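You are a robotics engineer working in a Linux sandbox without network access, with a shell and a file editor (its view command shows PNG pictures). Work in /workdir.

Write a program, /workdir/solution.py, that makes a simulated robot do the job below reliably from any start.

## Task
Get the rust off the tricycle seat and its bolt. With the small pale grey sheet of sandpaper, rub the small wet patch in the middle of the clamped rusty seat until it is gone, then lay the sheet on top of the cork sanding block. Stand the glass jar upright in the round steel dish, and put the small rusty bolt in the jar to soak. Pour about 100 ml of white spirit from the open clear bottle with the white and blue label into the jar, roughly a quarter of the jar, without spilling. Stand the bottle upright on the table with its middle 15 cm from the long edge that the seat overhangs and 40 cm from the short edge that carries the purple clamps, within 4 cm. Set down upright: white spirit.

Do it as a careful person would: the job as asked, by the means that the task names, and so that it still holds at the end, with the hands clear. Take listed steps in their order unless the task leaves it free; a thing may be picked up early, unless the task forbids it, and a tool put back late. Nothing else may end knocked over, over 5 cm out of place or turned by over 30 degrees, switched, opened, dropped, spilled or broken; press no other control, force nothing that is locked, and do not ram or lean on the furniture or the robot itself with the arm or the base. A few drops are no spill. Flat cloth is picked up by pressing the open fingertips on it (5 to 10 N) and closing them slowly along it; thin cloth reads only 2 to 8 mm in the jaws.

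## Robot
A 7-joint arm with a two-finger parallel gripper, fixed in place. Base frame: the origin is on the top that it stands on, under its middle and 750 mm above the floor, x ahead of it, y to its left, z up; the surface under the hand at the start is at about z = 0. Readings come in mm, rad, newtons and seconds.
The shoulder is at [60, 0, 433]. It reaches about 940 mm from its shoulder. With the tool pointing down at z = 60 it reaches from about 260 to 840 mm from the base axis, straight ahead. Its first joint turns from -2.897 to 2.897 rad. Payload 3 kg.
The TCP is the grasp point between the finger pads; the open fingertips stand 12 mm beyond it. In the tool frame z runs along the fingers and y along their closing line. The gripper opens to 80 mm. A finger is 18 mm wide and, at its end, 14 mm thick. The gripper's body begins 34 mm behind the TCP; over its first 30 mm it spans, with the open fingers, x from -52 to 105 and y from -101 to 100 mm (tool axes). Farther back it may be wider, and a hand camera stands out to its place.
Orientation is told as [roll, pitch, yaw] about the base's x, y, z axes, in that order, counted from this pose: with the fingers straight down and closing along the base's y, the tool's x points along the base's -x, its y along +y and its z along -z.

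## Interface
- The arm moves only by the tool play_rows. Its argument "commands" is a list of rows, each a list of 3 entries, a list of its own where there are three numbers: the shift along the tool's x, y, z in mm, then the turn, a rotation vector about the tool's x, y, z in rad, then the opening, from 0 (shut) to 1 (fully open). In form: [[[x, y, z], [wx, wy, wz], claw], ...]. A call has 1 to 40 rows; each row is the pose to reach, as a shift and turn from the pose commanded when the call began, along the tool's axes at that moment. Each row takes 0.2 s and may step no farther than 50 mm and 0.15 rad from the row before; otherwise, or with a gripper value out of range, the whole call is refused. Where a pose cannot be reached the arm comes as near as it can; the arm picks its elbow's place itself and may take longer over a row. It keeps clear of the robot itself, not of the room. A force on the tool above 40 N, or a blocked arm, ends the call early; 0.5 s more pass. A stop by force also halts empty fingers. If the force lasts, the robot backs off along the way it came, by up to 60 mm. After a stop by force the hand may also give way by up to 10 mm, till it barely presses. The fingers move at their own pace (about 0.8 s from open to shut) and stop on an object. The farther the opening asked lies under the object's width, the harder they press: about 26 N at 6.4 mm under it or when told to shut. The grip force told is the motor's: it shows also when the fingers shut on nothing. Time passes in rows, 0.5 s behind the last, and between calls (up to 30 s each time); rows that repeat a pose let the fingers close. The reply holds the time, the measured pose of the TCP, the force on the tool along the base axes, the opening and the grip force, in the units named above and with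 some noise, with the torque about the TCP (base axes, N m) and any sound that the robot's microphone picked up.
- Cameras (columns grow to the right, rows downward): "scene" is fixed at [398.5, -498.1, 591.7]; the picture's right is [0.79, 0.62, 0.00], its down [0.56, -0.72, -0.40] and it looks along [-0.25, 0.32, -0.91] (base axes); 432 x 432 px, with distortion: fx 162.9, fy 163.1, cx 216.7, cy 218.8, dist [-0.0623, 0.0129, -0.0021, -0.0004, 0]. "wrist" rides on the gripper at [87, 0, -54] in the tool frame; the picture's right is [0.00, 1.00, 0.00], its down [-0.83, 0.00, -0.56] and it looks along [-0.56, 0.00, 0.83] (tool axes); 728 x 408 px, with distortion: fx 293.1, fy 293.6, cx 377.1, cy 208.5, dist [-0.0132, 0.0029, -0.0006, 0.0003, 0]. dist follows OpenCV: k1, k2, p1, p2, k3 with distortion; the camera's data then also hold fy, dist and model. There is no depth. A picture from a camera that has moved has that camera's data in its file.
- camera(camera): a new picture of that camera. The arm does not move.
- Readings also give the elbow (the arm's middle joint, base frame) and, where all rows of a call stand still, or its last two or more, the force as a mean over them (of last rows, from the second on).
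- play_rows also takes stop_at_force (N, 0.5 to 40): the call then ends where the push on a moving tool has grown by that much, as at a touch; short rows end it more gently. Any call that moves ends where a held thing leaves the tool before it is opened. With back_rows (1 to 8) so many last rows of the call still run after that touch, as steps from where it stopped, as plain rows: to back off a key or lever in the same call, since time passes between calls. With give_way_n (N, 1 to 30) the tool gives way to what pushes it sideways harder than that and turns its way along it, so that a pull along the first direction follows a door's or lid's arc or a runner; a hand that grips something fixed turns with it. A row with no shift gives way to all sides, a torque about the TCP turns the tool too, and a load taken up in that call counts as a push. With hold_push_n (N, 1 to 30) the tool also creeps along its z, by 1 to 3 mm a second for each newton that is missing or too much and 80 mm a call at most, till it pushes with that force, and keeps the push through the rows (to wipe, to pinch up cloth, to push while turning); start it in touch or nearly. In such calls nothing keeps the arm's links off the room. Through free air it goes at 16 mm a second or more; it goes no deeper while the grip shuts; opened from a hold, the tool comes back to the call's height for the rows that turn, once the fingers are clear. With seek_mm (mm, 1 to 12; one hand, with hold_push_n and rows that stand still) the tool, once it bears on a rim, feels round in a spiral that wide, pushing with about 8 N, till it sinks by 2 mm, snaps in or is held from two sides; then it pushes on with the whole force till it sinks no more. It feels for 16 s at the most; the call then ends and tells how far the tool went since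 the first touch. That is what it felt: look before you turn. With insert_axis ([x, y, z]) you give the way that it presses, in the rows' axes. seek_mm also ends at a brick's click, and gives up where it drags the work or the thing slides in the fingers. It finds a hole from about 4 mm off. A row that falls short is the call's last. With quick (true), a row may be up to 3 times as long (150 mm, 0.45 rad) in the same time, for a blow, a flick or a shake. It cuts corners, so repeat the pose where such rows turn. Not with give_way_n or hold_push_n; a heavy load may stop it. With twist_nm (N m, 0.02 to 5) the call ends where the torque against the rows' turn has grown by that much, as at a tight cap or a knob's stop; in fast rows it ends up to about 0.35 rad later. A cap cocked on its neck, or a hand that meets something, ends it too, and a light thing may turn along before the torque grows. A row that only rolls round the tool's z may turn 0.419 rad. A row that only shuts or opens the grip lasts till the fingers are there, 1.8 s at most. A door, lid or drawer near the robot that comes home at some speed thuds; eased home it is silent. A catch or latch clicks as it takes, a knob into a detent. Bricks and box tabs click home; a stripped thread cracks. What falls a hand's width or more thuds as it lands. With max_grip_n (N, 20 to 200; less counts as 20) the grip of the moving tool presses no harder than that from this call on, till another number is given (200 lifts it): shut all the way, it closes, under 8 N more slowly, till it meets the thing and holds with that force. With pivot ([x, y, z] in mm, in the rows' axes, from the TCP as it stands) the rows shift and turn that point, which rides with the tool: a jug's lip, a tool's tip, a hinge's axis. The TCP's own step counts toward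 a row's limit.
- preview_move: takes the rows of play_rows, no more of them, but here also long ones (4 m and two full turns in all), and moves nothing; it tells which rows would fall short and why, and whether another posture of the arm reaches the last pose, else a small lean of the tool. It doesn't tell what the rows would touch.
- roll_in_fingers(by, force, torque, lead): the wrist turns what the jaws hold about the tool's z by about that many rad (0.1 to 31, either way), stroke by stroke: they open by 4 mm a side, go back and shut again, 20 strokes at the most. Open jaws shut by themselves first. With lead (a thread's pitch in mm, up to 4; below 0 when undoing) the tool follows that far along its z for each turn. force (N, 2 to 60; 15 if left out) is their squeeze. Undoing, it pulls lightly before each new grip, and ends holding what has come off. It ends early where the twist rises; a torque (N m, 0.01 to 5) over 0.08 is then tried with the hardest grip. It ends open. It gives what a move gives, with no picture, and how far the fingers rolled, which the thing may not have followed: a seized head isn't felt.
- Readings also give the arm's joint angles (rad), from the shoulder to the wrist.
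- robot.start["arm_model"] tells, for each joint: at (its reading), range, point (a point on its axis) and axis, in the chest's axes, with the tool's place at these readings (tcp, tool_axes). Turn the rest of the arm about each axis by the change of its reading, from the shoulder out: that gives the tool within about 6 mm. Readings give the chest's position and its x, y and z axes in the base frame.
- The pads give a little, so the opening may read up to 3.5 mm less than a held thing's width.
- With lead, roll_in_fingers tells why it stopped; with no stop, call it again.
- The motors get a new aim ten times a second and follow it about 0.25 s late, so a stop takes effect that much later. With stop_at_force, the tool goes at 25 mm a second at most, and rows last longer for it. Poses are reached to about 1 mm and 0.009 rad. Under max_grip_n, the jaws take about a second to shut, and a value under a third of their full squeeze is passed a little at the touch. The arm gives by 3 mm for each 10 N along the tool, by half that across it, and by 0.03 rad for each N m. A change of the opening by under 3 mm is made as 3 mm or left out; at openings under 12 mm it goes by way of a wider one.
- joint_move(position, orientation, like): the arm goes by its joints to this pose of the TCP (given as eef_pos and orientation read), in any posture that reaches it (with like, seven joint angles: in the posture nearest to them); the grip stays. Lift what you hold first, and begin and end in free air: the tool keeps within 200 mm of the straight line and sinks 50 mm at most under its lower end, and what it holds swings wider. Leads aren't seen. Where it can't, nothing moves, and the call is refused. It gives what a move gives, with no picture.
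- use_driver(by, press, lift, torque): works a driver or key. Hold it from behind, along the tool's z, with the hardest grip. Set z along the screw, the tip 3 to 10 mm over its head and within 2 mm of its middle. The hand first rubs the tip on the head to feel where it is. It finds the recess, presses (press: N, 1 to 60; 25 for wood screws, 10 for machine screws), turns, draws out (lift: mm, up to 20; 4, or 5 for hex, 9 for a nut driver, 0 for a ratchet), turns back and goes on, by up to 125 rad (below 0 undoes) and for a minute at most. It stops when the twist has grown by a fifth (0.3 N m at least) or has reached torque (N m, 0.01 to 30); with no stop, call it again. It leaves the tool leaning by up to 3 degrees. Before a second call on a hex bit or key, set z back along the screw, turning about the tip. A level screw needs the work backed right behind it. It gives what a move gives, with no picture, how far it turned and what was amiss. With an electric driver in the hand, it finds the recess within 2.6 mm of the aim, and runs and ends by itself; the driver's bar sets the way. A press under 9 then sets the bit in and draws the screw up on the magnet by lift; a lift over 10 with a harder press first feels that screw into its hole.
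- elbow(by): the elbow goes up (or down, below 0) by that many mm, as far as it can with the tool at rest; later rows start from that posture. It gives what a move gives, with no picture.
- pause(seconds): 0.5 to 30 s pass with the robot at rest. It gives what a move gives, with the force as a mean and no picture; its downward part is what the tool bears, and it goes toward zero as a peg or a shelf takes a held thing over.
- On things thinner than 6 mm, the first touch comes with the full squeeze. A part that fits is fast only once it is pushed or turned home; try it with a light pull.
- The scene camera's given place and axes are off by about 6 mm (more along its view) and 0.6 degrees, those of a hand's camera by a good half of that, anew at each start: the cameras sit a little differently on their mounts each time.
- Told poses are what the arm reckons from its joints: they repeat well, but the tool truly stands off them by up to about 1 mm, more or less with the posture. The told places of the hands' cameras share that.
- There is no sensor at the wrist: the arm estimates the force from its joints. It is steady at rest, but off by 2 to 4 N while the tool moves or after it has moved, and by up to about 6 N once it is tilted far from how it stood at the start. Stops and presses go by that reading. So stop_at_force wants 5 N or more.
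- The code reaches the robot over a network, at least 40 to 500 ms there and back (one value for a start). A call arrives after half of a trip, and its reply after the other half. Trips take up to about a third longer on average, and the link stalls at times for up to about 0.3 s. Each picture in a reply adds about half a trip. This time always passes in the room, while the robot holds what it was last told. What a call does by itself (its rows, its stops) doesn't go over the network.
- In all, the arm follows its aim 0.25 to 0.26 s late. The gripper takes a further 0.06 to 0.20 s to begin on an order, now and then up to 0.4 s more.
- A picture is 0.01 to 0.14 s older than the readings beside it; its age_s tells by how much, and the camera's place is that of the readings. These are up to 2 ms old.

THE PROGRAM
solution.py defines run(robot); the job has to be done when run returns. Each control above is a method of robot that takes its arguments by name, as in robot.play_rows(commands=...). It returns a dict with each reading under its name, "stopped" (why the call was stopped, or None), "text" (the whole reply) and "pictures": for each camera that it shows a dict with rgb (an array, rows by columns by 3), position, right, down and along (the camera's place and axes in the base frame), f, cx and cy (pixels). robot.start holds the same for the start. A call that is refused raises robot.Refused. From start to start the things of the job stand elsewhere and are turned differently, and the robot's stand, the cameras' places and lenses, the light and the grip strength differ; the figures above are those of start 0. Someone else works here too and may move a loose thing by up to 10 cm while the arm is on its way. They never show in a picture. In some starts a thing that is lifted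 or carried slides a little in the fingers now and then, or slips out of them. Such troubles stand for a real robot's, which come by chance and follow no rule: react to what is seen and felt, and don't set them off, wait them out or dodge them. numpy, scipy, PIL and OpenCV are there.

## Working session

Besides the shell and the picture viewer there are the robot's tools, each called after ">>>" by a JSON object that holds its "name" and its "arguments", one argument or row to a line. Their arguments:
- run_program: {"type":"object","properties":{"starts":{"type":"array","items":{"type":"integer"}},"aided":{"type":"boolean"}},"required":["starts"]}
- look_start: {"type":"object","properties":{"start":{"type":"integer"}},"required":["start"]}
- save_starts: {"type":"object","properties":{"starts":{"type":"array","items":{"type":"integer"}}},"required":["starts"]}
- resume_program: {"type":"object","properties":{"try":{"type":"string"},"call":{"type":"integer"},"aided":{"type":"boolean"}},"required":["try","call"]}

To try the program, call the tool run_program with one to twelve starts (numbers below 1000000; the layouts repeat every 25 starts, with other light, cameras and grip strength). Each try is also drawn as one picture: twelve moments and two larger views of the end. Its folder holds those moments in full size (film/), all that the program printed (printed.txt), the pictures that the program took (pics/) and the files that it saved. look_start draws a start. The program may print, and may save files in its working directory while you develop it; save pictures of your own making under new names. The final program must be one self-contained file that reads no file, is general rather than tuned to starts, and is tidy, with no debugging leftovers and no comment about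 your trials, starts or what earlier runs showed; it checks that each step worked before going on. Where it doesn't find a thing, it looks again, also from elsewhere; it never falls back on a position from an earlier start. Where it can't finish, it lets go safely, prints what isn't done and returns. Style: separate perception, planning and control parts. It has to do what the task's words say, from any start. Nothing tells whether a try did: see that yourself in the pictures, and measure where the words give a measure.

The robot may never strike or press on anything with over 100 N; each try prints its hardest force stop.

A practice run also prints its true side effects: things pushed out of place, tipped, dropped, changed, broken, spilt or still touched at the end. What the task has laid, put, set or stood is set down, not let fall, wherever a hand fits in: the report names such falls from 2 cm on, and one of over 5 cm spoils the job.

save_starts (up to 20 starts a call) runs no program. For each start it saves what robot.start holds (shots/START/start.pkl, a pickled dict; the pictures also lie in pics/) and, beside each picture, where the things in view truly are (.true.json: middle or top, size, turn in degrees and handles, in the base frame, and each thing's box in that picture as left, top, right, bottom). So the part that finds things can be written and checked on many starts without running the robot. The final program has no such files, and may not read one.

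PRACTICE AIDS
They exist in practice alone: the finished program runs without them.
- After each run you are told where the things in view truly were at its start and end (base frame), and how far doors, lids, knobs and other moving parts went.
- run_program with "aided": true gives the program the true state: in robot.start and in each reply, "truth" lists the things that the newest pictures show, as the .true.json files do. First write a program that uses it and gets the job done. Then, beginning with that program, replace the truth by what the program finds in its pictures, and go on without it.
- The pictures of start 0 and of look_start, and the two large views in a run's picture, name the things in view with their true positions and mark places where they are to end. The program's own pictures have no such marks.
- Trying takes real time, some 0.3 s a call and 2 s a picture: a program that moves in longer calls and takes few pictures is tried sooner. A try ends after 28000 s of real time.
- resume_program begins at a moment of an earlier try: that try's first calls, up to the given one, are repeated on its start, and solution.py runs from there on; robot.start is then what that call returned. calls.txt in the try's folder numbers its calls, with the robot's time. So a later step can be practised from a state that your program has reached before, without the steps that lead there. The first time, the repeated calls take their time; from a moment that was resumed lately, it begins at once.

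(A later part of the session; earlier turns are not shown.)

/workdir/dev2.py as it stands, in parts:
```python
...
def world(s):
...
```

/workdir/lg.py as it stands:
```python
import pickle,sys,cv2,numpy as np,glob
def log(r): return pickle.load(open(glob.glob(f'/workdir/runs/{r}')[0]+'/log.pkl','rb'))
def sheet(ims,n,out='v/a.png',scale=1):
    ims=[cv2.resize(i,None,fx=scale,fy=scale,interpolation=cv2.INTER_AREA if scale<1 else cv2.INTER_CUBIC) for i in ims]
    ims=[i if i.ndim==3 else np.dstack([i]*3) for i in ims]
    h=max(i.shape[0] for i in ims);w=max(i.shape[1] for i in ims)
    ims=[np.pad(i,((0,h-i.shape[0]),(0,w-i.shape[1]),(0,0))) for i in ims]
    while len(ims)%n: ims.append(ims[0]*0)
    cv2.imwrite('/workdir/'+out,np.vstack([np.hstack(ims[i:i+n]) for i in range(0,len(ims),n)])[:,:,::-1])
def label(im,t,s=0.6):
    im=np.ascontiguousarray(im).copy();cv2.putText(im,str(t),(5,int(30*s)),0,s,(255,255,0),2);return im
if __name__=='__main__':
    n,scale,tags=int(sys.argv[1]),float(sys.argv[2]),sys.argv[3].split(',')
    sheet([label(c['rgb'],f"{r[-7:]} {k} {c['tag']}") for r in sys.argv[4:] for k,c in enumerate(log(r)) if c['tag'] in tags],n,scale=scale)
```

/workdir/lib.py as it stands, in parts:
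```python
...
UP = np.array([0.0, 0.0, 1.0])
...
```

>>> {"name": "run_program", "arguments": {
  "starts": [0,2,4,5,7,12,15,19,21,22,23,24],
  "aided": true
}}

```text
start 0: the program crashed; ended at 0 s after 1 calls; force stops 0; side effects: none; picture: runs/030_start0/film.png
truly, at the start (base frame, mm): sandpaper middle [354.0, -184.0, 1.0], its own corners [[360.0, -138.0, 0.0], [315.0, -209.0, 0.0], [347.0, -230.0, 0.0], [392.0, -158.0, 0.0]], 100% lying open; sanding block middle [455.0, -281.0, 15.0], turned -117.0 degrees; glass jar middle [332.0, 158.0, 50.0], turned -11.0 degrees; steel parts dish middle [156.0, -243.0, 21.0], turned 32.0 degrees; white spirit bottle middle [367.0, -418.0, 122.0], turned 123.0 degrees; work table top [42.0, -495.0, 0.0], turned -135.0 degrees; lamp head middle [194.0, -535.0, 218.0], turned to 0.0 degrees (shut -30.0, open 30.0); lamp button middle [207.0, -523.0, 145.0], slid to -0.0 (shut 0.0, open 4.0); cordless drill middle [44.0, -423.0, 146.0], turned -135.0 degrees; work lamp middle [189.0, -540.0, 142.0], turned 43.0 degrees; grey primer can cap middle [165.0, -667.0, 186.0], turned -125.0 degrees; red paint can cap middle [107.0, -730.0, 186.0], turned -150.0 degrees; battery pack middle [189.0, -540.0, 28.0], turned 43.0 degrees; grey primer spray can middle [165.0, -667.0, 90.0], turned -125.0 degrees; battery pack middle [64.0, -403.0, 28.0], turned -135.0 degrees
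truly, at the end (base frame, mm): sandpaper middle [354.0, -184.0, 1.0], its own corners [[360.0, -138.0, 0.0], [315.0, -209.0, 0.0], [347.0, -230.0, 0.0], [392.0, -158.0, 0.0]], 100% lying open; sanding block middle [455.0, -281.0, 15.0], turned -117.0 degrees; glass jar middle [332.0, 158.0, 50.0], turned -11.0 degrees; steel parts dish middle [156.0, -243.0, 21.0], turned 32.0 degrees; white spirit bottle middle [367.0, -418.0, 122.0], turned 123.0 degrees; work table top [42.0, -495.0, 0.0], turned -135.0 degrees; lamp head middle [194.0, -535.0, 218.0], turned to 0.0 degrees (shut -30.0, open 30.0); lamp button middle [207.0, -523.0, 145.0], slid to -0.0 (shut 0.0, open 4.0); cordless drill middle [44.0, -423.0, 146.0], turned -135.0 degrees; work lamp middle [189.0, -540.0, 142.0], turned 43.0 degrees; grey primer can cap middle [165.0, -667.0, 186.0], turned -125.0 degrees; red paint can cap middle [107.0, -730.0, 186.0], turned -150.0 degrees; battery pack middle [189.0, -540.0, 28.0], turned 43.0 degrees; grey primer spray can middle [165.0, -667.0, 90.0], turned -125.0 degrees; battery pack middle [64.0, -403.0, 28.0], turned -135.0 degrees
truly, parts that move: lamp head turns from -30 (shut) to 30 (open) degrees: 0 at the start, 0 to 0 on the way, 0 at the end; lamp button slides from 0 (shut) to 4 (open) mm: -0 at the start, -0 to -0 on the way, -0 at the end
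Traceback (most recent call last):
  File "solution.py", line 5, in run
    g.panorama()
    ~~~~~~~~~~^^
  File "/workdir/dev3.py", line 23, in panorama
    a.move(pose(at_height(a.place,420),b+g),turn=0.3);s.pic('pan')
    ~~~~~~^^^^^^^^^^^^^^^^^^^^^^^^^^^^^^^^^^^^^^^^^^^
  File "/workdir/lib.py", line 609, in move
    stopped = self.follow(np.vstack(waypoints), **pace)
  File "/workdir/lib.py", line 601, in follow
    stopped = self.rows(part, **options)
  File "/workdir/lib.py", line 584, in rows
    self.reading = self.robot.play_rows(commands=commands, **options)
                   ~~~~~~~~~~~~~~~~~~~~^^^^^^^^^^^^^^^^^^^^^^^^^^^^^^
Refused: row 2 steps farther than a row can; nothing moved

start 2: the program crashed; ended at 0 s after 1 calls; force stops 0; side effects: none; picture: runs/030_start2/film.png
truly, at the start (base frame, mm): sandpaper middle [380.0, 470.0, 1.0], its own corners [[352.0, 507.0, 0.0], [371.0, 425.0, 0.0], [408.0, 433.0, 0.0], [389.0, 515.0, 0.0]], 100% lying open; sanding block middle [504.0, 465.0, 15.0], turned -16.0 degrees; glass jar middle [148.0, 621.0, 50.0], turned 83.0 degrees; steel parts dish middle [132.0, 373.0, 21.0], turned -69.0 degrees; white spirit bottle middle [472.0, 312.0, 122.0], turned 32.0 degrees; work table top [380.0, 30.0, 0.0], turned -90.0 degrees; lamp head middle [515.0, 109.0, 218.0], turned to 0.0 degrees (shut -30.0, open 30.0); cordless drill gear slider middle [330.0, 92.0, 238.0], slid to 0.0 (shut 0.0, open 14.0); lamp button middle [516.0, 126.0, 145.0], slid to -0.0 (shut 0.0, open 4.0); cordless drill middle [330.0, 82.0, 146.0], turned -90.0 degrees; work lamp middle [515.0, 102.0, 142.0], turned 88.0 degrees; grey primer can cap middle [588.0, -5.0, 186.0], turned -80.0 degrees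; cordless drill wire brush middle [330.0, -63.0, 202.0], turned to 0.0 degrees (shut 0.0, open 360.0); battery pack middle [330.0, 110.0, 28.0], turned -90.0 degrees; battery pack middle [515.0, 102.0, 28.0], turned 88.0 degrees; grey primer spray can middle [588.0, -5.0, 90.0], turned -80.0 degrees
truly, at the end (base frame, mm): sandpaper middle [380.0, 470.0, 1.0], its own corners [[352.0, 507.0, 0.0], [371.0, 425.0, 0.0], [408.0, 433.0, 0.0], [389.0, 515.0, 0.0]], 100% lying open; sanding block middle [504.0, 465.0, 15.0], turned -16.0 degrees; glass jar middle [148.0, 621.0, 50.0], turned 83.0 degrees; steel parts dish middle [132.0, 373.0, 21.0], turned -69.0 degrees; white spirit bottle middle [472.0, 312.0, 122.0], turned 32.0 degrees; work table top [380.0, 30.0, 0.0], turned -90.0 degrees; lamp head middle [515.0, 109.0, 218.0], turned to 0.0 degrees (shut -30.0, open 30.0); cordless drill gear slider middle [330.0, 92.0, 238.0], slid to 0.0 (shut 0.0, open 14.0); lamp button middle [516.0, 126.0, 145.0], slid to -0.0 (shut 0.0, open 4.0); cordless drill middle [330.0, 82.0, 146.0], turned -90.0 degrees; work lamp middle [515.0, 102.0, 142.0], turned 88.0 degrees; grey primer can cap middle [588.0, -5.0, 186.0], turned -80.0 degrees; cordless drill wire brush middle [330.0, -63.0, 202.0], turned to 0.0 degrees (shut 0.0, open 360.0); battery pack middle [330.0, 110.0, 28.0], turned -90.0 degrees; battery pack middle [515.0, 102.0, 28.0], turned 88.0 degrees; grey primer spray can middle [588.0, -5.0, 90.0], turned -80.0 degrees
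truly, parts that move: lamp head turns from -30 (shut) to 30 (open) degrees: 0 at the start, 0 to 0 on the way, 0 at the end; cordless drill gear slider slides from 0 (shut) to 14 (open) mm: 0 at the start, 0 to 0 on the way, 0 at the end; lamp button slides from 0 (shut) to 4 (open) mm: -0 at the start, -0 to -0 on the way, -0 at the end; cordless drill wire brush turns from 0 (shut) to 360 (open) degrees: 0 at the start, 0 to 0 on the way, 0 at the end
Traceback (most recent call last):
  File "solution.py", line 5, in run
    g.panorama()
    ~~~~~~~~~~^^
  File "/workdir/dev3.py", line 23, in panorama
    a.move(pose(at_height(a.place,420),b+g),turn=0.3);s.pic('pan')
    ~~~~~~^^^^^^^^^^^^^^^^^^^^^^^^^^^^^^^^^^^^^^^^^^^
  File "/workdir/lib.py", line 609, in move
    stopped = self.follow(np.vstack(waypoints), **pace)
  File "/workdir/lib.py", line 601, in follow
    stopped = self.rows(part, **options)
  File "/workdir/lib.py", line 584, in rows
    self.reading = self.robot.play_rows(commands=commands, **options)
                   ~~~~~~~~~~~~~~~~~~~~^^^^^^^^^^^^^^^^^^^^^^^^^^^^^^
Refused: row 2 steps farther than a row can; nothing moved

start 4: the program ran to its end; ended at 83 s after 46 calls; force stops 0; side effects: none; picture: runs/030_start4/film.png
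truly, at the start (base frame, mm): sandpaper middle [219.0, 318.0, 1.0], its own corners [[173.0, 324.0, 0.0], [245.0, 280.0, 0.0], [265.0, 312.0, 0.0], [194.0, 357.0, 0.0]], 100% lying open; sanding block middle [505.0, 350.0, 15.0], turned -40.0 degrees; glass jar middle [59.0, 293.0, 50.0], turned 114.0 degrees; steel parts dish middle [249.0, -7.0, 21.0], turned -148.0 degrees; rusty bolt middle [268.0, 339.0, 15.0], turned -3.0 degrees; white spirit bottle middle [368.0, 373.0, 122.0], turned 39.0 degrees; work table top [530.0, 7.0, 0.0], turned -45.0 degrees
truly, at the end (base frame, mm): sandpaper middle [219.0, 318.0, 1.0], its own corners [[173.0, 324.0, 0.0], [245.0, 280.0, 0.0], [265.0, 312.0, 0.0], [194.0, 357.0, 0.0]], 100% lying open; sanding block middle [505.0, 350.0, 15.0], turned -40.0 degrees; glass jar middle [59.0, 293.0, 50.0], turned 114.0 degrees; steel parts dish middle [249.0, -7.0, 21.0], turned -148.0 degrees; rusty bolt middle [268.0, 339.0, 15.0], turned -3.0 degrees; white spirit bottle middle [368.0, 373.0, 122.0], turned 39.0 degrees; work table top [530.0, 7.0, 0.0], turned -45.0 degrees; lamp head middle [570.0, 159.0, 218.0], turned to 0.0 degrees (shut -30.0, open 30.0); lamp button middle [558.0, 172.0, 145.0], slid to -0.0 (shut 0.0, open 4.0); work lamp middle [575.0, 154.0, 142.0], turned 133.0 degrees; tricycle seat middle [243.0, 597.0, 8.0], turned -45.0 degrees; battery pack middle [575.0, 154.0, 28.0], turned 133.0 degrees; cordless drill middle [458.0, 9.0, 146.0], turned -45.0 degrees; grey primer can cap middle [702.0, 130.0, 186.0], turned -35.0 degrees
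truly, parts that move: cordless drill gear slider slides from 0 (shut) to 14 (open) mm: 0 at the start, 0 to 0 on the way, 0 at the end; lamp head turns from -30 (shut) to 30 (open) degrees: 0 at the start, 0 to 0 on the way, 0 at the end; lamp button slides from 0 (shut) to 4 (open) mm: -0 at the start, -0 to -0 on the way, -0 at the end; cordless drill wire brush turns from 0 (shut) to 360 (open) degrees: 0 at the start, 0 to 0 on the way, 0 at the end; corner clamp release lever turns from 0 (shut) to 12 (open) degrees: -0 at the start, -0 to -0 on the way, -0 at the end; corner clamp jaw slides from 0 (shut) to 195 (open) mm: 45.6 at the start, 45.6 to 45.6 on the way, 45.6 at the end; side clamp release lever turns from 0 (shut) to 12 (open) degrees: -0 at the start, -0 to -0 on the way, -0 at the end; side clamp jaw slides from 0 (shut) to 195 (open) mm: 45.6 at the start, 45.6 to 45.6 on the way, 45.6 at the end

start 5: the program crashed; ended at 0 s after 1 calls; force stops 0; side effects: none; picture: runs/030_start5/film.png
truly, at the start (base frame, mm): sandpaper middle [389.0, -148.0, 1.0], its own corners [[395.0, -103.0, 0.0], [351.0, -174.0, 0.0], [383.0, -194.0, 0.0], [427.0, -123.0, 0.0]], 100% lying open; sanding block middle [486.0, -213.0, 15.0], turned 119.0 degrees; glass jar middle [512.0, 16.0, 50.0], turned 83.0 degrees; steel parts dish middle [182.0, -170.0, 21.0], turned 55.0 degrees; white spirit bottle middle [386.0, -315.0, 122.0], turned 126.0 degrees; work table top [78.0, -460.0, 0.0], turned -135.0 degrees; side bar clamp middle [645.0, -15.0, -112.0], turned -122.0 degrees; side clamp release lever middle [665.0, 18.0, -40.0], turned to -0.0 degrees (shut 0.0, open 12.0); tricycle seat middle [667.0, -173.0, 8.0], turned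 -135.0 degrees
truly, at the end (base frame, mm): sandpaper middle [389.0, -148.0, 1.0], its own corners [[395.0, -103.0, 0.0], [351.0, -174.0, 0.0], [383.0, -194.0, 0.0], [427.0, -123.0, 0.0]], 100% lying open; sanding block middle [486.0, -213.0, 15.0], turned 119.0 degrees; glass jar middle [512.0, 16.0, 50.0], turned 83.0 degrees; steel parts dish middle [182.0, -170.0, 21.0], turned 55.0 degrees; white spirit bottle middle [386.0, -315.0, 122.0], turned 126.0 degrees; work table top [78.0, -460.0, 0.0], turned -135.0 degrees; side bar clamp middle [645.0, -15.0, -112.0], turned -122.0 degrees; side clamp release lever middle [665.0, 18.0, -40.0], turned to -0.0 degrees (shut 0.0, open 12.0); tricycle seat middle [667.0, -173.0, 8.0], turned -135.0 degrees
truly, parts that move: side clamp release lever turns from 0 (shut) to 12 (open) degrees: -0 at the start, -0 to -0 on the way, -0 at the end
Traceback (most recent call last):
  File "solution.py", line 5, in run
    g.panorama()
    ~~~~~~~~~~^^
  File "/workdir/dev3.py", line 23, in panorama
    a.move(pose(at_height(a.place,420),b+g),turn=0.3);s.pic('pan')
    ~~~~~~^^^^^^^^^^^^^^^^^^^^^^^^^^^^^^^^^^^^^^^^^^^
  File "/workdir/lib.py", line 609, in move
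    stopped = self.follow(np.vstack(waypoints), **pace)
  File "/workdir/lib.py", line 601, in follow
    stopped = self.rows(part, **options)
  File "/workdir/lib.py", line 584, in rows
    self.reading = self.robot.play_rows(commands=commands, **options)
                   ~~~~~~~~~~~~~~~~~~~~^^^^^^^^^^^^^^^^^^^^^^^^^^^^^^
Refused: row 2 steps farther than a row can; nothing moved

start 7: the program ran to its end; ended at 80 s after 40 calls; force stops 0; side effects: none; picture: runs/030_start7/film.png
truly, at the start (base frame, mm): sandpaper middle [361.0, 177.0, 1.0], its own corners [[315.0, 183.0, 0.0], [386.0, 139.0, 0.0], [406.0, 171.0, 0.0], [335.0, 215.0, 0.0]], 100% lying open; sanding block middle [619.0, 237.0, 15.0], turned 46.0 degrees; glass jar middle [180.0, 319.0, 50.0], turned -161.0 degrees; steel parts dish middle [298.0, -68.0, 21.0], turned -33.0 degrees; white spirit bottle middle [573.0, 106.0, 122.0], turned -45.0 degrees; work table top [672.0, -134.0, 0.0], turned -45.0 degrees; cordless drill gear slider middle [593.0, -126.0, 238.0], slid to 0.0 (shut 0.0, open 14.0); lamp head middle [712.0, 17.0, 218.0], turned to 0.0 degrees (shut -30.0, open 30.0); cordless drill middle [599.0, -132.0, 146.0], turned -45.0 degrees; lamp button middle [700.0, 30.0, 145.0], slid to -0.0 (shut 0.0, open 4.0); work lamp middle [716.0, 12.0, 142.0], turned 133.0 degrees; cordless drill wire brush middle [702.0, -235.0, 202.0], turned to 0.0 degrees (shut 0.0, open 360.0); battery pack middle [580.0, -113.0, 28.0], turned -45.0 degrees; grey primer can cap middle [844.0, -12.0, 186.0], turned -35.0 degrees
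truly, at the end (base frame, mm): sandpaper middle [361.0, 177.0, 1.0], its own corners [[315.0, 183.0, 0.0], [386.0, 139.0, 0.0], [406.0, 171.0, 0.0], [335.0, 215.0, 0.0]], 100% lying open; sanding block middle [619.0, 237.0, 15.0], turned 46.0 degrees; glass jar middle [180.0, 319.0, 50.0], turned -161.0 degrees; steel parts dish middle [298.0, -68.0, 21.0], turned -33.0 degrees; white spirit bottle middle [573.0, 106.0, 122.0], turned -45.0 degrees; work table top [672.0, -134.0, 0.0], turned -45.0 degrees; lamp head middle [712.0, 17.0, 218.0], turned to 0.0 degrees (shut -30.0, open 30.0); lamp button middle [700.0, 30.0, 145.0], slid to -0.0 (shut 0.0, open 4.0); work lamp middle [716.0, 12.0, 142.0], turned 133.0 degrees; grey primer can cap middle [844.0, -12.0, 186.0], turned -35.0 degrees; cordless drill reversing slider middle [588.0, -117.0, 158.0], slid to 0.0 (shut 0.0, open 6.0); cordless drill middle [599.0, -132.0, 146.0], turned -45.0 degrees; cordless drill trigger middle [603.0, -136.0, 154.0], slid to -0.0 (shut 0.0, open 9.0); battery pack middle [716.0, 12.0, 28.0], turned 133.0 degrees; grey primer spray can middle [844.0, -12.0, 90.0], turned -35.0 degrees; red paint can cap middle [907.0, -69.0, 186.0], turned -60.0 degrees
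truly, parts that move: cordless drill gear slider slides from 0 (shut) to 14 (open) mm: 0 at the start, 0 to 0 on the way, 0 at the end; lamp head turns from -30 (shut) to 30 (open) degrees: 0 at the start, 0 to 0 on the way, 0 at the end; lamp button slides from 0 (shut) to 4 (open) mm: -0 at the start, -0 to -0 on the way, -0 at the end; cordless drill wire brush turns from 0 (shut) to 360 (open) degrees: 0 at the start, 0 to 0 on the way, 0 at the end; cordless drill reversing slider slides from 0 (shut) to 6 (open) mm: 0 at the start, 0 to 0 on the way, 0 at the end; corner clamp jaw slides from 0 (shut) to 195 (open) mm: 45.6 at the start, 45.6 to 45.6 on the way, 45.6 at the end; side clamp release lever turns from 0 (shut) to 12 (open) degrees: -0 at the start, -0 to -0 on the way, -0 at the end; side clamp jaw slides from 0 (shut) to 195 (open) mm: 45.6 at the start, 45.6 to 45.6 on the way, 45.6 at the end

start 12: the program ran to its end; ended at 81 s after 39 calls; force stops 0; side effects: none; picture: runs/030_start12/film.png
truly, at the start (base frame, mm): sandpaper middle [380.0, 70.0, 1.0], its own corners [[352.0, 107.0, 0.0], [371.0, 25.0, 0.0], [408.0, 33.0, 0.0], [389.0, 115.0, 0.0]], 100% lying open; sanding block middle [470.0, 56.0, 15.0], turned 13.0 degrees; glass jar middle [107.0, 275.0, 50.0], turned -153.0 degrees; steel parts dish middle [168.0, -203.0, 21.0], turned -82.0 degrees; rusty bolt middle [262.0, 29.0, 15.0], turned -63.0 degrees; white spirit bottle middle [498.0, -163.0, 122.0], turned -175.0 degrees; work table top [380.0, -370.0, 0.0], turned -90.0 degrees
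truly, at the end (base frame, mm): sandpaper middle [380.0, 70.0, 1.0], its own corners [[352.0, 107.0, 0.0], [371.0, 25.0, 0.0], [408.0, 33.0, 0.0], [389.0, 115.0, 0.0]], 100% lying open; sanding block middle [470.0, 56.0, 15.0], turned 13.0 degrees; glass jar middle [107.0, 275.0, 50.0], turned -153.0 degrees; steel parts dish middle [168.0, -203.0, 21.0], turned -82.0 degrees; rusty bolt middle [262.0, 29.0, 15.0], turned -63.0 degrees; white spirit bottle middle [498.0, -163.0, 122.0], turned -175.0 degrees; work table top [380.0, -370.0, 0.0], turned -90.0 degrees; lamp head middle [515.0, -291.0, 218.0], turned to 0.0 degrees (shut -30.0, open 30.0); lamp button middle [516.0, -274.0, 145.0], slid to -0.0 (shut 0.0, open 4.0); work lamp middle [515.0, -298.0, 142.0], turned 88.0 degrees; grey primer can cap middle [588.0, -405.0, 186.0], turned -80.0 degrees; cordless drill gear slider middle [330.0, -308.0, 238.0], slid to 0.0 (shut 0.0, open 14.0); cordless drill middle [330.0, -318.0, 146.0], turned -90.0 degrees; battery pack middle [515.0, -298.0, 28.0], turned 88.0 degrees; grey primer spray can middle [588.0, -405.0, 90.0], turned -80.0 degrees; red paint can cap middle [592.0, -490.0, 186.0], turned -105.0 degrees
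truly, parts that move: cordless drill gear slider slides from 0 (shut) to 14 (open) mm: 0 at the start, 0 to 0 on the way, 0 at the end; lamp head turns from -30 (shut) to 30 (open) degrees: 0 at the start, 0 to 0 on the way, 0 at the end; lamp button slides from 0 (shut) to 4 (open) mm: -0 at the start, -0 to -0 on the way, -0 at the end; cordless drill wire brush turns from 0 (shut) to 360 (open) degrees: 0 at the start, 0 to 0 on the way, 0 at the end; corner clamp release lever turns from 0 (shut) to 12 (open) degrees: -0 at the start, -0 to -0 on the way, -0 at the end; corner clamp jaw slides from 0 (shut) to 195 (open) mm: 45.6 at the start, 45.6 to 45.6 on the way, 45.6 at the end; side clamp release lever turns from 0 (shut) to 12 (open) degrees: -0 at the start, -0 to -0 on the way, -0 at the end; corner clamp trigger turns from 0 (shut) to 17 (open) degrees: -0 at the start, -0 to -0 on the way, -0 at the end

start 15: the program crashed; ended at 0 s after 1 calls; force stops 0; side effects: none; picture: runs/030_start15/film.png
truly, at the start (base frame, mm): sandpaper middle [380.0, 370.0, 1.0], its own corners [[352.0, 407.0, 0.0], [371.0, 325.0, 0.0], [408.0, 333.0, 0.0], [389.0, 415.0, 0.0]], 100% lying open; sanding block middle [500.0, 373.0, 15.0], turned -31.0 degrees; glass jar middle [153.0, 281.0, 50.0], turned 100.0 degrees; steel parts dish middle [319.0, 196.0, 21.0], turned -79.0 degrees; white spirit bottle middle [540.0, 224.0, 122.0], turned -142.0 degrees; work table top [380.0, -70.0, 0.0], turned -90.0 degrees; lamp head middle [515.0, 9.0, 218.0], turned to 0.0 degrees (shut -30.0, open 30.0); lamp button middle [516.0, 26.0, 145.0], slid to -0.0 (shut 0.0, open 4.0); cordless drill middle [330.0, -18.0, 146.0], turned -90.0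 degrees; work lamp middle [515.0, 2.0, 142.0], turned 88.0 degrees; grey primer can cap middle [588.0, -105.0, 186.0], turned -80.0 degrees; battery pack middle [330.0, 10.0, 28.0], turned -90.0 degrees; battery pack middle [515.0, 2.0, 28.0], turned 88.0 degrees
truly, at the end (base frame, mm): sandpaper middle [380.0, 370.0, 1.0], its own corners [[352.0, 407.0, 0.0], [371.0, 325.0, 0.0], [408.0, 333.0, 0.0], [389.0, 415.0, 0.0]], 100% lying open; sanding block middle [500.0, 373.0, 15.0], turned -31.0 degrees; glass jar middle [153.0, 281.0, 50.0], turned 100.0 degrees; steel parts dish middle [319.0, 196.0, 21.0], turned -79.0 degrees; white spirit bottle middle [540.0, 224.0, 122.0], turned -142.0 degrees; work table top [380.0, -70.0, 0.0], turned -90.0 degrees; lamp head middle [515.0, 9.0, 218.0], turned to 0.0 degrees (shut -30.0, open 30.0); lamp button middle [516.0, 26.0, 145.0], slid to -0.0 (shut 0.0, open 4.0); cordless drill middle [330.0, -18.0, 146.0], turned -90.0 degrees; work lamp middle [515.0, 2.0, 142.0], turned 88.0 degrees; grey primer can cap middle [588.0, -105.0, 186.0], turned -80.0 degrees; battery pack middle [330.0, 10.0, 28.0], turned -90.0 degrees; battery pack middle [515.0, 2.0, 28.0], turned 88.0 degrees
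truly, parts that move: lamp head turns from -30 (shut) to 30 (open) degrees: 0 at the start, 0 to 0 on the way, 0 at the end; lamp button slides from 0 (shut) to 4 (open) mm: -0 at the start, -0 to -0 on the way, -0 at the end
Traceback (most recent call last):
  File "solution.py", line 5, in run
    g.panorama()
    ~~~~~~~~~~^^
  File "/workdir/dev3.py", line 23, in panorama
    a.move(pose(at_height(a.place,420),b+g),turn=0.3);s.pic('pan')
    ~~~~~~^^^^^^^^^^^^^^^^^^^^^^^^^^^^^^^^^^^^^^^^^^^
  File "/workdir/lib.py", line 609, in move
    stopped = self.follow(np.vstack(waypoints), **pace)
  File "/workdir/lib.py", line 601, in follow
    stopped = self.rows(part, **options)
  File "/workdir/lib.py", line 584, in rows
    self.reading = self.robot.play_rows(commands=commands, **options)
                   ~~~~~~~~~~~~~~~~~~~~^^^^^^^^^^^^^^^^^^^^^^^^^^^^^^
Refused: row 2 steps farther than a row can; nothing moved

start 19: the program ran to its end; ended at 72 s after 39 calls; force stops 0; side effects: none; picture: runs/030_start19/film.png
truly, at the start (base frame, mm): sandpaper middle [380.0, 270.0, 1.0], its own corners [[352.0, 307.0, 0.0], [371.0, 225.0, 0.0], [408.0, 233.0, 0.0], [389.0, 315.0, 0.0]], 100% lying open; sanding block middle [501.0, 259.0, 15.0], turned -169.0 degrees; glass jar middle [106.0, 300.0, 50.0], turned -169.0 degrees; steel parts dish middle [312.0, 103.0, 21.0], turned 39.0 degrees; white spirit bottle middle [510.0, 73.0, 122.0], turned -161.0 degrees; work table top [380.0, -170.0, 0.0], turned -90.0 degrees
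truly, at the end (base frame, mm): sandpaper middle [380.0, 270.0, 1.0], its own corners [[352.0, 307.0, 0.0], [371.0, 225.0, 0.0], [408.0, 233.0, 0.0], [389.0, 315.0, 0.0]], 100% lying open; sanding block middle [501.0, 259.0, 15.0], turned -169.0 degrees; glass jar middle [102.0, 301.0, 50.0], turned -168.0 degrees; steel parts dish middle [312.0, 103.0, 21.0], turned 39.0 degrees; rusty bolt middle [183.0, 300.0, 15.0], turned -121.0 degrees; white spirit bottle middle [510.0, 73.0, 122.0], turned -161.0 degrees; work table top [380.0, -170.0, 0.0], turned -90.0 degrees; lamp head middle [515.0, -91.0, 218.0], turned to 0.0 degrees (shut -30.0, open 30.0); lamp button middle [516.0, -74.0, 145.0], slid to -0.0 (shut 0.0, open 4.0); work lamp middle [515.0, -98.0, 142.0], turned 88.0 degrees; grey primer can cap middle [588.0, -205.0, 186.0], turned -80.0 degrees; cordless drill reversing slider middle [333.0, -99.0, 158.0], slid to 0.0 (shut 0.0, open 6.0); battery pack middle [515.0, -98.0, 28.0], turned 88.0 degrees; cordless drill middle [330.0, -118.0, 146.0], turned -90.0 degrees; cordless drill trigger middle [330.0, -123.0, 154.0], slid to -0.0 (shut 0.0, open 9.0); grey primer spray can middle [588.0, -205.0, 90.0], turned -80.0 degrees
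truly, parts that move: cordless drill gear slider slides from 0 (shut) to 14 (open) mm: 0 at the start, 0 to 0 on the way, 0 at the end; cordless drill reversing slider slides from 0 (shut) to 6 (open) mm: 0 at the start, 0 to 0 on the way, 0 at the end; cordless drill wire brush turns from 0 (shut) to 360 (open) degrees: 0 at the start, 0 to 0 on the way, 0 at the end; corner clamp release lever turns from 0 (shut) to 12 (open) degrees: -0 at the start, -0 to -0 on the way, -0 at the end; corner clamp jaw slides from 0 (shut) to 195 (open) mm: 45.6 at the start, 45.6 to 45.6 on the way, 45.6 at the end; side clamp release lever turns from 0 (shut) to 12 (open) degrees: -0 at the start, -0 to -0 on the way, -0 at the end; corner clamp trigger turns from 0 (shut) to 17 (open) degrees: -0 at the start, -0 to -0 on the way, -0 at the end; side clamp jaw slides from 0 (shut) to 195 (open) mm: 45.6 at the start, 45.6 to 45.6 on the way, 45.6 at the end

start 21: the program ran to its end; ended at 63 s after 36 calls; force stops 0; side effects: none; picture: runs/030_start21/film.png
truly, at the start (base frame, mm): sandpaper middle [361.0, 177.0, 1.0], its own corners [[315.0, 183.0, 0.0], [386.0, 139.0, 0.0], [406.0, 171.0, 0.0], [335.0, 215.0, 0.0]], 100% lying open; sanding block middle [445.0, 265.0, 15.0], turned 137.0 degrees; glass jar middle [302.0, 101.0, 50.0], turned -144.0 degrees; steel parts dish middle [358.0, -168.0, 21.0], turned 118.0 degrees; white spirit bottle middle [649.0, 147.0, 122.0], turned 171.0 degrees; work table top [672.0, -134.0, 0.0], turned -45.0 degrees; cordless drill gear slider middle [593.0, -126.0, 238.0], slid to 0.0 (shut 0.0, open 14.0); cordless drill middle [599.0, -132.0, 146.0], turned -45.0 degrees; cordless drill wire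 brush middle [702.0, -235.0, 202.0], turned to 0.0 degrees (shut 0.0, open 360.0); lamp head middle [712.0, 17.0, 218.0], turned to 0.0 degrees (shut -30.0, open 30.0); lamp button middle [700.0, 30.0, 145.0], slid to -0.0 (shut 0.0, open 4.0); work lamp middle [716.0, 12.0, 142.0], turned 133.0 degrees; battery pack middle [580.0, -113.0, 28.0], turned -45.0 degrees; grey primer can cap middle [844.0, -12.0, 186.0], turned -35.0 degrees
truly, at the end (base frame, mm): sandpaper middle [361.0, 177.0, 1.0], its own corners [[315.0, 183.0, 0.0], [386.0, 139.0, 0.0], [406.0, 171.0, 0.0], [335.0, 215.0, 0.0]], 100% lying open; sanding block middle [445.0, 265.0, 15.0], turned 137.0 degrees; glass jar middle [296.0, 109.0, 50.0], turned -144.0 degrees; steel parts dish middle [358.0, -168.0, 21.0], turned 118.0 degrees; white spirit bottle middle [649.0, 147.0, 122.0], turned 171.0 degrees; work table top [672.0, -134.0, 0.0], turned -45.0 degrees; lamp head middle [712.0, 17.0, 218.0], turned to 0.0 degrees (shut -30.0, open 30.0); lamp button middle [700.0, 30.0, 145.0], slid to -0.0 (shut 0.0, open 4.0); work lamp middle [716.0, 12.0, 142.0], turned 133.0 degrees; cordless drill middle [599.0, -132.0, 146.0], turned -45.0 degrees; grey primer can cap middle [844.0, -12.0, 186.0], turned -35.0 degrees; battery pack middle [716.0, 12.0, 28.0], turned 133.0 degrees; grey primer spray can middle [844.0, -12.0, 90.0], turned -35.0 degrees; battery pack middle [580.0, -113.0, 28.0], turned -45.0 degrees; wing nut middle [733.0, -90.0, 28.0], turned -45.0 degrees; red paint can cap middle [907.0, -69.0, 186.0], turned -60.0 degrees
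truly, parts that move: cordless drill gear slider slides from 0 (shut) to 14 (open) mm: 0 at the start, 0 to 0 on the way, 0 at the end; cordless drill wire brush turns from 0 (shut) to 360 (open) degrees: 0 at the start, 0 to 0 on the way, 0 at the end; lamp head turns from -30 (shut) to 30 (open) degrees: 0 at the start, 0 to 0 on the way, 0 at the end; lamp button slides from 0 (shut) to 4 (open) mm: -0 at the start, -0 to -0 on the way, -0 at the end; cordless drill reversing slider slides from 0 (shut) to 6 (open) mm: 0 at the start, 0 to 0 on the way, 0 at the end; corner clamp release lever turns from 0 (shut) to 12 (open) degrees: -0 at the start, -0 to -0 on the way, -0 at the end; corner clamp jaw slides from 0 (shut) to 195 (open) mm: 45.6 at the start, 45.6 to 45.6 on the way, 45.6 at the end; side clamp release lever turns from 0 (shut) to 12 (open) degrees: -0 at the start, -0 to -0 on the way, -0 at the end

start 22: the program ran to its end; ended at 67 s after 36 calls; force stops 0; side effects: none; picture: runs/030_start22/film.png
truly, at the start (base frame, mm): sandpaper middle [380.0, 270.0, 1.0], its own corners [[352.0, 307.0, 0.0], [371.0, 225.0, 0.0], [408.0, 233.0, 0.0], [389.0, 315.0, 0.0]], 100% lying open; sanding block middle [598.0, 291.0, 15.0], turned 20.0 degrees; glass jar middle [134.0, 421.0, 50.0], turned -6.0 degrees; steel parts dish middle [197.0, 250.0, 21.0], turned -2.0 degrees; white spirit bottle middle [591.0, 72.0, 122.0], turned 29.0 degrees; work table top [380.0, -170.0, 0.0], turned -90.0 degrees; lamp head middle [515.0, -91.0, 218.0], turned to 0.0 degrees (shut -30.0, open 30.0); lamp button middle [516.0, -74.0, 145.0], slid to -0.0 (shut 0.0, open 4.0); cordless drill middle [330.0, -118.0, 146.0],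 turned -90.0 degrees; work lamp middle [515.0, -98.0, 142.0], turned 88.0 degrees
truly, at the end (base frame, mm): sandpaper middle [380.0, 270.0, 1.0], its own corners [[352.0, 307.0, 0.0], [371.0, 225.0, 0.0], [408.0, 233.0, 0.0], [389.0, 315.0, 0.0]], 100% lying open; sanding block middle [598.0, 291.0, 15.0], turned 20.0 degrees; glass jar middle [134.0, 421.0, 50.0], turned -6.0 degrees; steel parts dish middle [197.0, 250.0, 21.0], turned -2.0 degrees; white spirit bottle middle [591.0, 72.0, 122.0], turned 29.0 degrees; work table top [380.0, -170.0, 0.0], turned -90.0 degrees; lamp head middle [515.0, -91.0, 218.0], turned to 0.0 degrees (shut -30.0, open 30.0); lamp button middle [516.0, -74.0, 145.0], slid to -0.0 (shut 0.0, open 4.0); work lamp middle [515.0, -98.0, 142.0], turned 88.0 degrees; cordless drill middle [330.0, -118.0, 146.0], turned -90.0 degrees; grey primer can cap middle [588.0, -205.0, 186.0], turned -80.0 degrees; battery pack middle [515.0, -98.0, 28.0], turned 88.0 degrees; grey primer spray can middle [588.0, -205.0, 90.0], turned -80.0 degrees; battery pack middle [330.0, -90.0, 28.0], turned -90.0 degrees; wing nut middle [455.0, -182.0, 28.0], turned -90.0 degrees; red paint can cap middle [592.0, -290.0, 186.0], turned -105.0 degrees
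truly, parts that move: lamp head turns from -30 (shut) to 30 (open) degrees: 0 at the start, 0 to 0 on the way, 0 at the end; lamp button slides from 0 (shut) to 4 (open) mm: -0 at the start, -0 to -0 on the way, -0 at the end; cordless drill reversing slider slides from 0 (shut) to 6 (open) mm: 0 at the start, 0 to 0 on the way, 0 at the end; cordless drill gear slider slides from 0 (shut) to 14 (open) mm: 0 at the start, 0 to 0 on the way, 0 at the end; cordless drill wire brush turns from 0 (shut) to 360 (open) degrees: 0 at the start, 0 to 0 on the way, 0 at the end; corner clamp release lever turns from 0 (shut) to 12 (open) degrees: -0 at the start, -0 to -0 on the way, -0 at the end; corner clamp jaw slides from 0 (shut) to 195 (open) mm: 45.6 at the start, 45.6 to 45.6 on the way, 45.6 at the end; side clamp release lever turns from 0 (shut) to 12 (open) degrees: -0 at the start, -0 to -0 on the way, -0 at the end

start 23: the program ran to its end; ended at 59 s after 40 calls; force stops 0; side effects: none; picture: runs/030_start23/film.png
truly, at the start (base frame, mm): sandpaper middle [389.0, -148.0, 1.0], its own corners [[395.0, -103.0, 0.0], [351.0, -174.0, 0.0], [383.0, -194.0, 0.0], [427.0, -123.0, 0.0]], 100% lying open; sanding block middle [494.0, -297.0, 15.0], turned 137.0 degrees; glass jar middle [366.0, -18.0, 50.0], turned -140.0 degrees; steel parts dish middle [202.0, -137.0, 21.0], turned -40.0 degrees; rusty bolt middle [418.0, -98.0, 15.0], turned -127.0 degrees; white spirit bottle middle [265.0, -322.0, 122.0], turned 136.0 degrees; work table top [78.0, -460.0, 0.0], turned -135.0 degrees; lamp head middle [229.0, -500.0, 218.0], turned to 0.0 degrees (shut -30.0, open 30.0); cordless drill gear slider middle [86.0, -380.0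, 238.0], slid to 0.0 (shut 0.0, open 14.0); cordless drill middle [80.0, -387.0, 146.0], turned -135.0 degrees; work lamp middle [224.0, -504.0, 142.0], turned 43.0 degrees
truly, at the end (base frame, mm): sandpaper middle [389.0, -148.0, 1.0], its own corners [[395.0, -103.0, 0.0], [351.0, -174.0, 0.0], [383.0, -194.0, 0.0], [427.0, -123.0, 0.0]], 100% lying open; sanding block middle [494.0, -297.0, 15.0], turned 137.0 degrees; glass jar middle [366.0, -18.0, 50.0], turned -140.0 degrees; steel parts dish middle [202.0, -137.0, 21.0], turned -40.0 degrees; rusty bolt middle [418.0, -98.0, 15.0], turned -127.0 degrees; white spirit bottle middle [265.0, -322.0, 122.0], turned 136.0 degrees; work table top [78.0, -460.0, 0.0], turned -135.0 degrees; lamp head middle [229.0, -500.0, 218.0], turned to 0.0 degrees (shut -30.0, open 30.0); lamp button middle [242.0, -487.0, 145.0], slid to -0.0 (shut 0.0, open 4.0); cordless drill gear slider middle [86.0, -380.0, 238.0], slid to 0.0 (shut 0.0, open 14.0); cordless drill reversing slider middle [95.0, -376.0, 158.0], slid to 0.0 (shut 0.0, open 6.0); work lamp middle [224.0, -504.0, 142.0], turned 43.0 degrees; cordless drill middle [80.0, -387.0, 146.0], turned -135.0 degrees; battery pack middle [224.0, -504.0, 28.0], turned 43.0 degrees; grey primer can cap middle [200.0, -631.0, 186.0], turned -125.0 degrees; battery pack middle [99.0, -368.0, 28.0], turned -135.0 degrees
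truly, parts that move: lamp head turns from -30 (shut) to 30 (open) degrees: 0 at the start, 0 to 0 on the way, 0 at the end; cordless drill gear slider slides from 0 (shut) to 14 (open) mm: 0 at the start, 0 to 0 on the way, 0 at the end; lamp button slides from 0 (shut) to 4 (open) mm: -0 at the start, -0 to -0 on the way, -0 at the end; cordless drill reversing slider slides from 0 (shut) to 6 (open) mm: 0 at the start, 0 to 0 on the way, 0 at the end; cordless drill wire brush turns from 0 (shut) to 360 (open) degrees: 0 at the start, 0 to 0 on the way, 0 at the end; corner clamp jaw slides from 0 (shut) to 195 (open) mm: 45.6 at the start, 45.6 to 45.6 on the way, 45.6 at the end; side clamp release lever turns from 0 (shut) to 12 (open) degrees: -0 at the start, -0 to -0 on the way, -0 at the end; side clamp jaw slides from 0 (shut) to 195 (open) mm: 45.6 at the start, 45.6 to 45.6 on the way, 45.6 at the end

start 24: the program crashed; ended at 0 s after 1 calls; force stops 0; side effects: none; picture: runs/030_start24/film.png
truly, at the start (base frame, mm): sandpaper middle [220.0, -380.0, 1.0], its own corners [[257.0, -352.0, 0.0], [175.0, -371.0, 0.0], [183.0, -408.0, 0.0], [265.0, -389.0, 0.0]], 100% lying open; sanding block middle [204.0, -504.0, 15.0], turned 96.0 degrees; glass jar middle [450.0, -92.0, 50.0], turned -132.0 degrees; steel parts dish middle [50.0, -349.0, 21.0], turned 175.0 degrees; white spirit bottle middle [58.0, -534.0, 122.0], turned -82.0 degrees; work table top [-220.0, -380.0, 0.0], turned 180.0 degrees; lamp head middle [-141.0, -515.0, 218.0], turned to 0.0 degrees (shut -30.0, open 30.0); lamp button middle [-124.0, -516.0, 145.0], slid to -0.0 (shut 0.0, open 4.0); cordless drill middle [-168.0, -330.0, 146.0],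 turned 180.0 degrees; work lamp middle [-148.0, -515.0, 142.0], turned -2.0 degrees; tricycle seat middle [400.0, -594.0, 8.0], turned -180.0 degrees
truly, at the end (base frame, mm): sandpaper middle [220.0, -380.0, 1.0], its own corners [[257.0, -352.0, 0.0], [175.0, -371.0, 0.0], [183.0, -408.0, 0.0], [265.0, -389.0, 0.0]], 100% lying open; sanding block middle [204.0, -504.0, 15.0], turned 96.0 degrees; glass jar middle [450.0, -92.0, 50.0], turned -132.0 degrees; steel parts dish middle [50.0, -349.0, 21.0], turned 175.0 degrees; white spirit bottle middle [58.0, -534.0, 122.0], turned -82.0 degrees; work table top [-220.0, -380.0, 0.0], turned 180.0 degrees; lamp head middle [-141.0, -515.0, 218.0], turned to 0.0 degrees (shut -30.0, open 30.0); lamp button middle [-124.0, -516.0, 145.0], slid to -0.0 (shut 0.0, open 4.0); cordless drill middle [-168.0, -330.0, 146.0], turned 180.0 degrees; work lamp middle [-148.0, -515.0, 142.0], turned -2.0 degrees; tricycle seat middle [400.0, -594.0, 8.0], turned -180.0 degrees
truly, parts that move: lamp head turns from -30 (shut) to 30 (open) degrees: 0 at the start, 0 to 0 on the way, 0 at the end; lamp button slides from 0 (shut) to 4 (open) mm: -0 at the start, -0 to -0 on the way, -0 at the end
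Traceback (most recent call last):
  File "solution.py", line 5, in run
    g.panorama()
    ~~~~~~~~~~^^
  File "/workdir/dev3.py", line 23, in panorama
    a.move(pose(at_height(a.place,420),b+g),turn=0.3);s.pic('pan')
    ~~~~~~^^^^^^^^^^^^^^^^^^^^^^^^^^^^^^^^^^^^^^^^^^^
  File "/workdir/lib.py", line 609, in move
    stopped = self.follow(np.vstack(waypoints), **pace)
  File "/workdir/lib.py", line 601, in follow
    stopped = self.rows(part, **options)
  File "/workdir/lib.py", line 584, in rows
    self.reading = self.robot.play_rows(commands=commands, **options)
                   ~~~~~~~~~~~~~~~~~~~~^^^^^^^^^^^^^^^^^^^^^^^^^^^^^^
Refused: row 2 steps farther than a row can; nothing moved
```

```bash
cd /workdir
python - <<'E'
from lg import *
from dev2 import *
for s in (4,7,12,19,21,22,23):
    L=log(f'030_start{s}');W,yaw,th,fx=world(s);o=W(0,0,0);B=Rotation.from_rotvec(UP*yaw).as_matrix()
    b=[t['centre'] for c in L for t in c['truth'] if t['name']=='rusty bolt']
    print(s,'bolt',b[:1],(np.array(b[0])-o)@B if b else None,[c['tag'] for c in L][10:])
    if s in(19,21):
        for c in L[9:]: print('  ',c['tag'],c['tcp'],c['axes'][:,2],[t['centre'] for t in c['truth'] if t['name']=='glass jar'])
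E
```

```text
4 bolt [[268.0, 339.0, 15.0]] [-420.2   49.5   15. ] ['seat', 'seatlow', 'sheet', 'block', 'jar', 'dish', 'bolt', 'bottle']
7 bolt [[266.0, 149.0, 15.0]] [-487.38  -86.97   15.  ] ['seat', 'seatlow', 'sheet', 'block', 'jar', 'dish', 'bolt', 'bottle']
12 bolt [[262.0, 29.0, 15.0]] [-399. -118.   15.] ['seat', 'seatlow', 'sheet', 'block', 'jar', 'dish', 'bolt', 'bottle']
19 bolt [[183.0, 300.0, 15.0]] [-470. -197.   15.] ['seat', 'seatlow', 'sheet', 'block', 'jar', 'dish', 'bolt', 'bottle']
   stb [552.3 375.6 400.4] [-0.    0.01 -1.  ] [[106.0, 300.0, 50.0]]
   seat [652.5 444.7 144. ] [ 0.   -0.01 -1.  ] [[106.0, 300.0, 50.0]]
   seatlow [639.2 407.2  79.5] [-0.28  0.48 -0.83] [[106.0, 300.0, 50.0]]
   sheet [359.5 271.  102.8] [-0.01  0.   -1.  ] [[106.0, 300.0, 50.0]]
   block [476.8 259.1 142.5] [-0.  0. -1.] [[106.0, 300.0, 50.0]]
   jar [106.1 364.  177.7] [-0.   -0.27 -0.96] [[106.0, 300.0, 50.0]]
   dish [313.1 236.2 127.9] [ 0.01 -0.51 -0.86] [[106.0, 300.0, 50.0]]
   bolt [181.8 313.5 112. ] [-0.01  0.01 -1.  ] [[102.0, 301.0, 50.0]]
   bottle [561.  102.4 292.4] [ 0.01  0.   -1.  ] [[102.0, 301.0, 50.0]]
21 bolt [[247.0, 52.0, 15.0]] [-432.22 -169.     15.  ] ['seat', 'seatlow', 'sheet', 'block', 'jar', 'dish', 'bolt', 'bottle']
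   stb [548.4 252.1 399.3] [ 0.  0. -1.] [[302.0, 101.0, 50.0]]
   seat [433.6 487.4 145.1] [ 0.  0. -1.] [[302.0, 101.0, 50.0]]
   seatlow [442.6 492.9  79. ] [-0.48 -0.27 -0.83] [[302.0, 101.0, 50.0]]
   sheet [401.7 200.   95.3] [-0.24 -0.14 -0.96] [[302.0, 101.0, 50.0]]
   block [466.6 253.2 141.2] [ 0.01 -0.   -1.  ] [[302.0, 101.0, 50.0]]
   jar [357.4 131.1 177.2] [-0.24 -0.14 -0.96] [[302.0, 101.0, 50.0]]
   dish [ 387.  -218.9  181.2] [ 0. -0. -1.] [[302.0, 101.0, 50.0]]
   bolt [300.4  21.8  90. ] [-0.44  0.26 -0.86] [[296.0, 109.0, 50.0]]
   bottle [598.4 119.  287.2] [-0.01 -0.01 -1.  ] [[296.0, 109.0, 50.0]]
22 bolt [[319.0, 316.0, 15.0]] [-486.  -61.   15.] ['seat', 'seatlow', 'sheet', 'block', 'jar', 'dish', 'bolt', 'bottle']
23 bolt [[418.0, -98.0, 15.0]] [-495.86  -14.85   15.  ] ['seat', 'seatlow', 'sheet', 'block', 'jar', 'dish', 'bolt', 'bottle']
```

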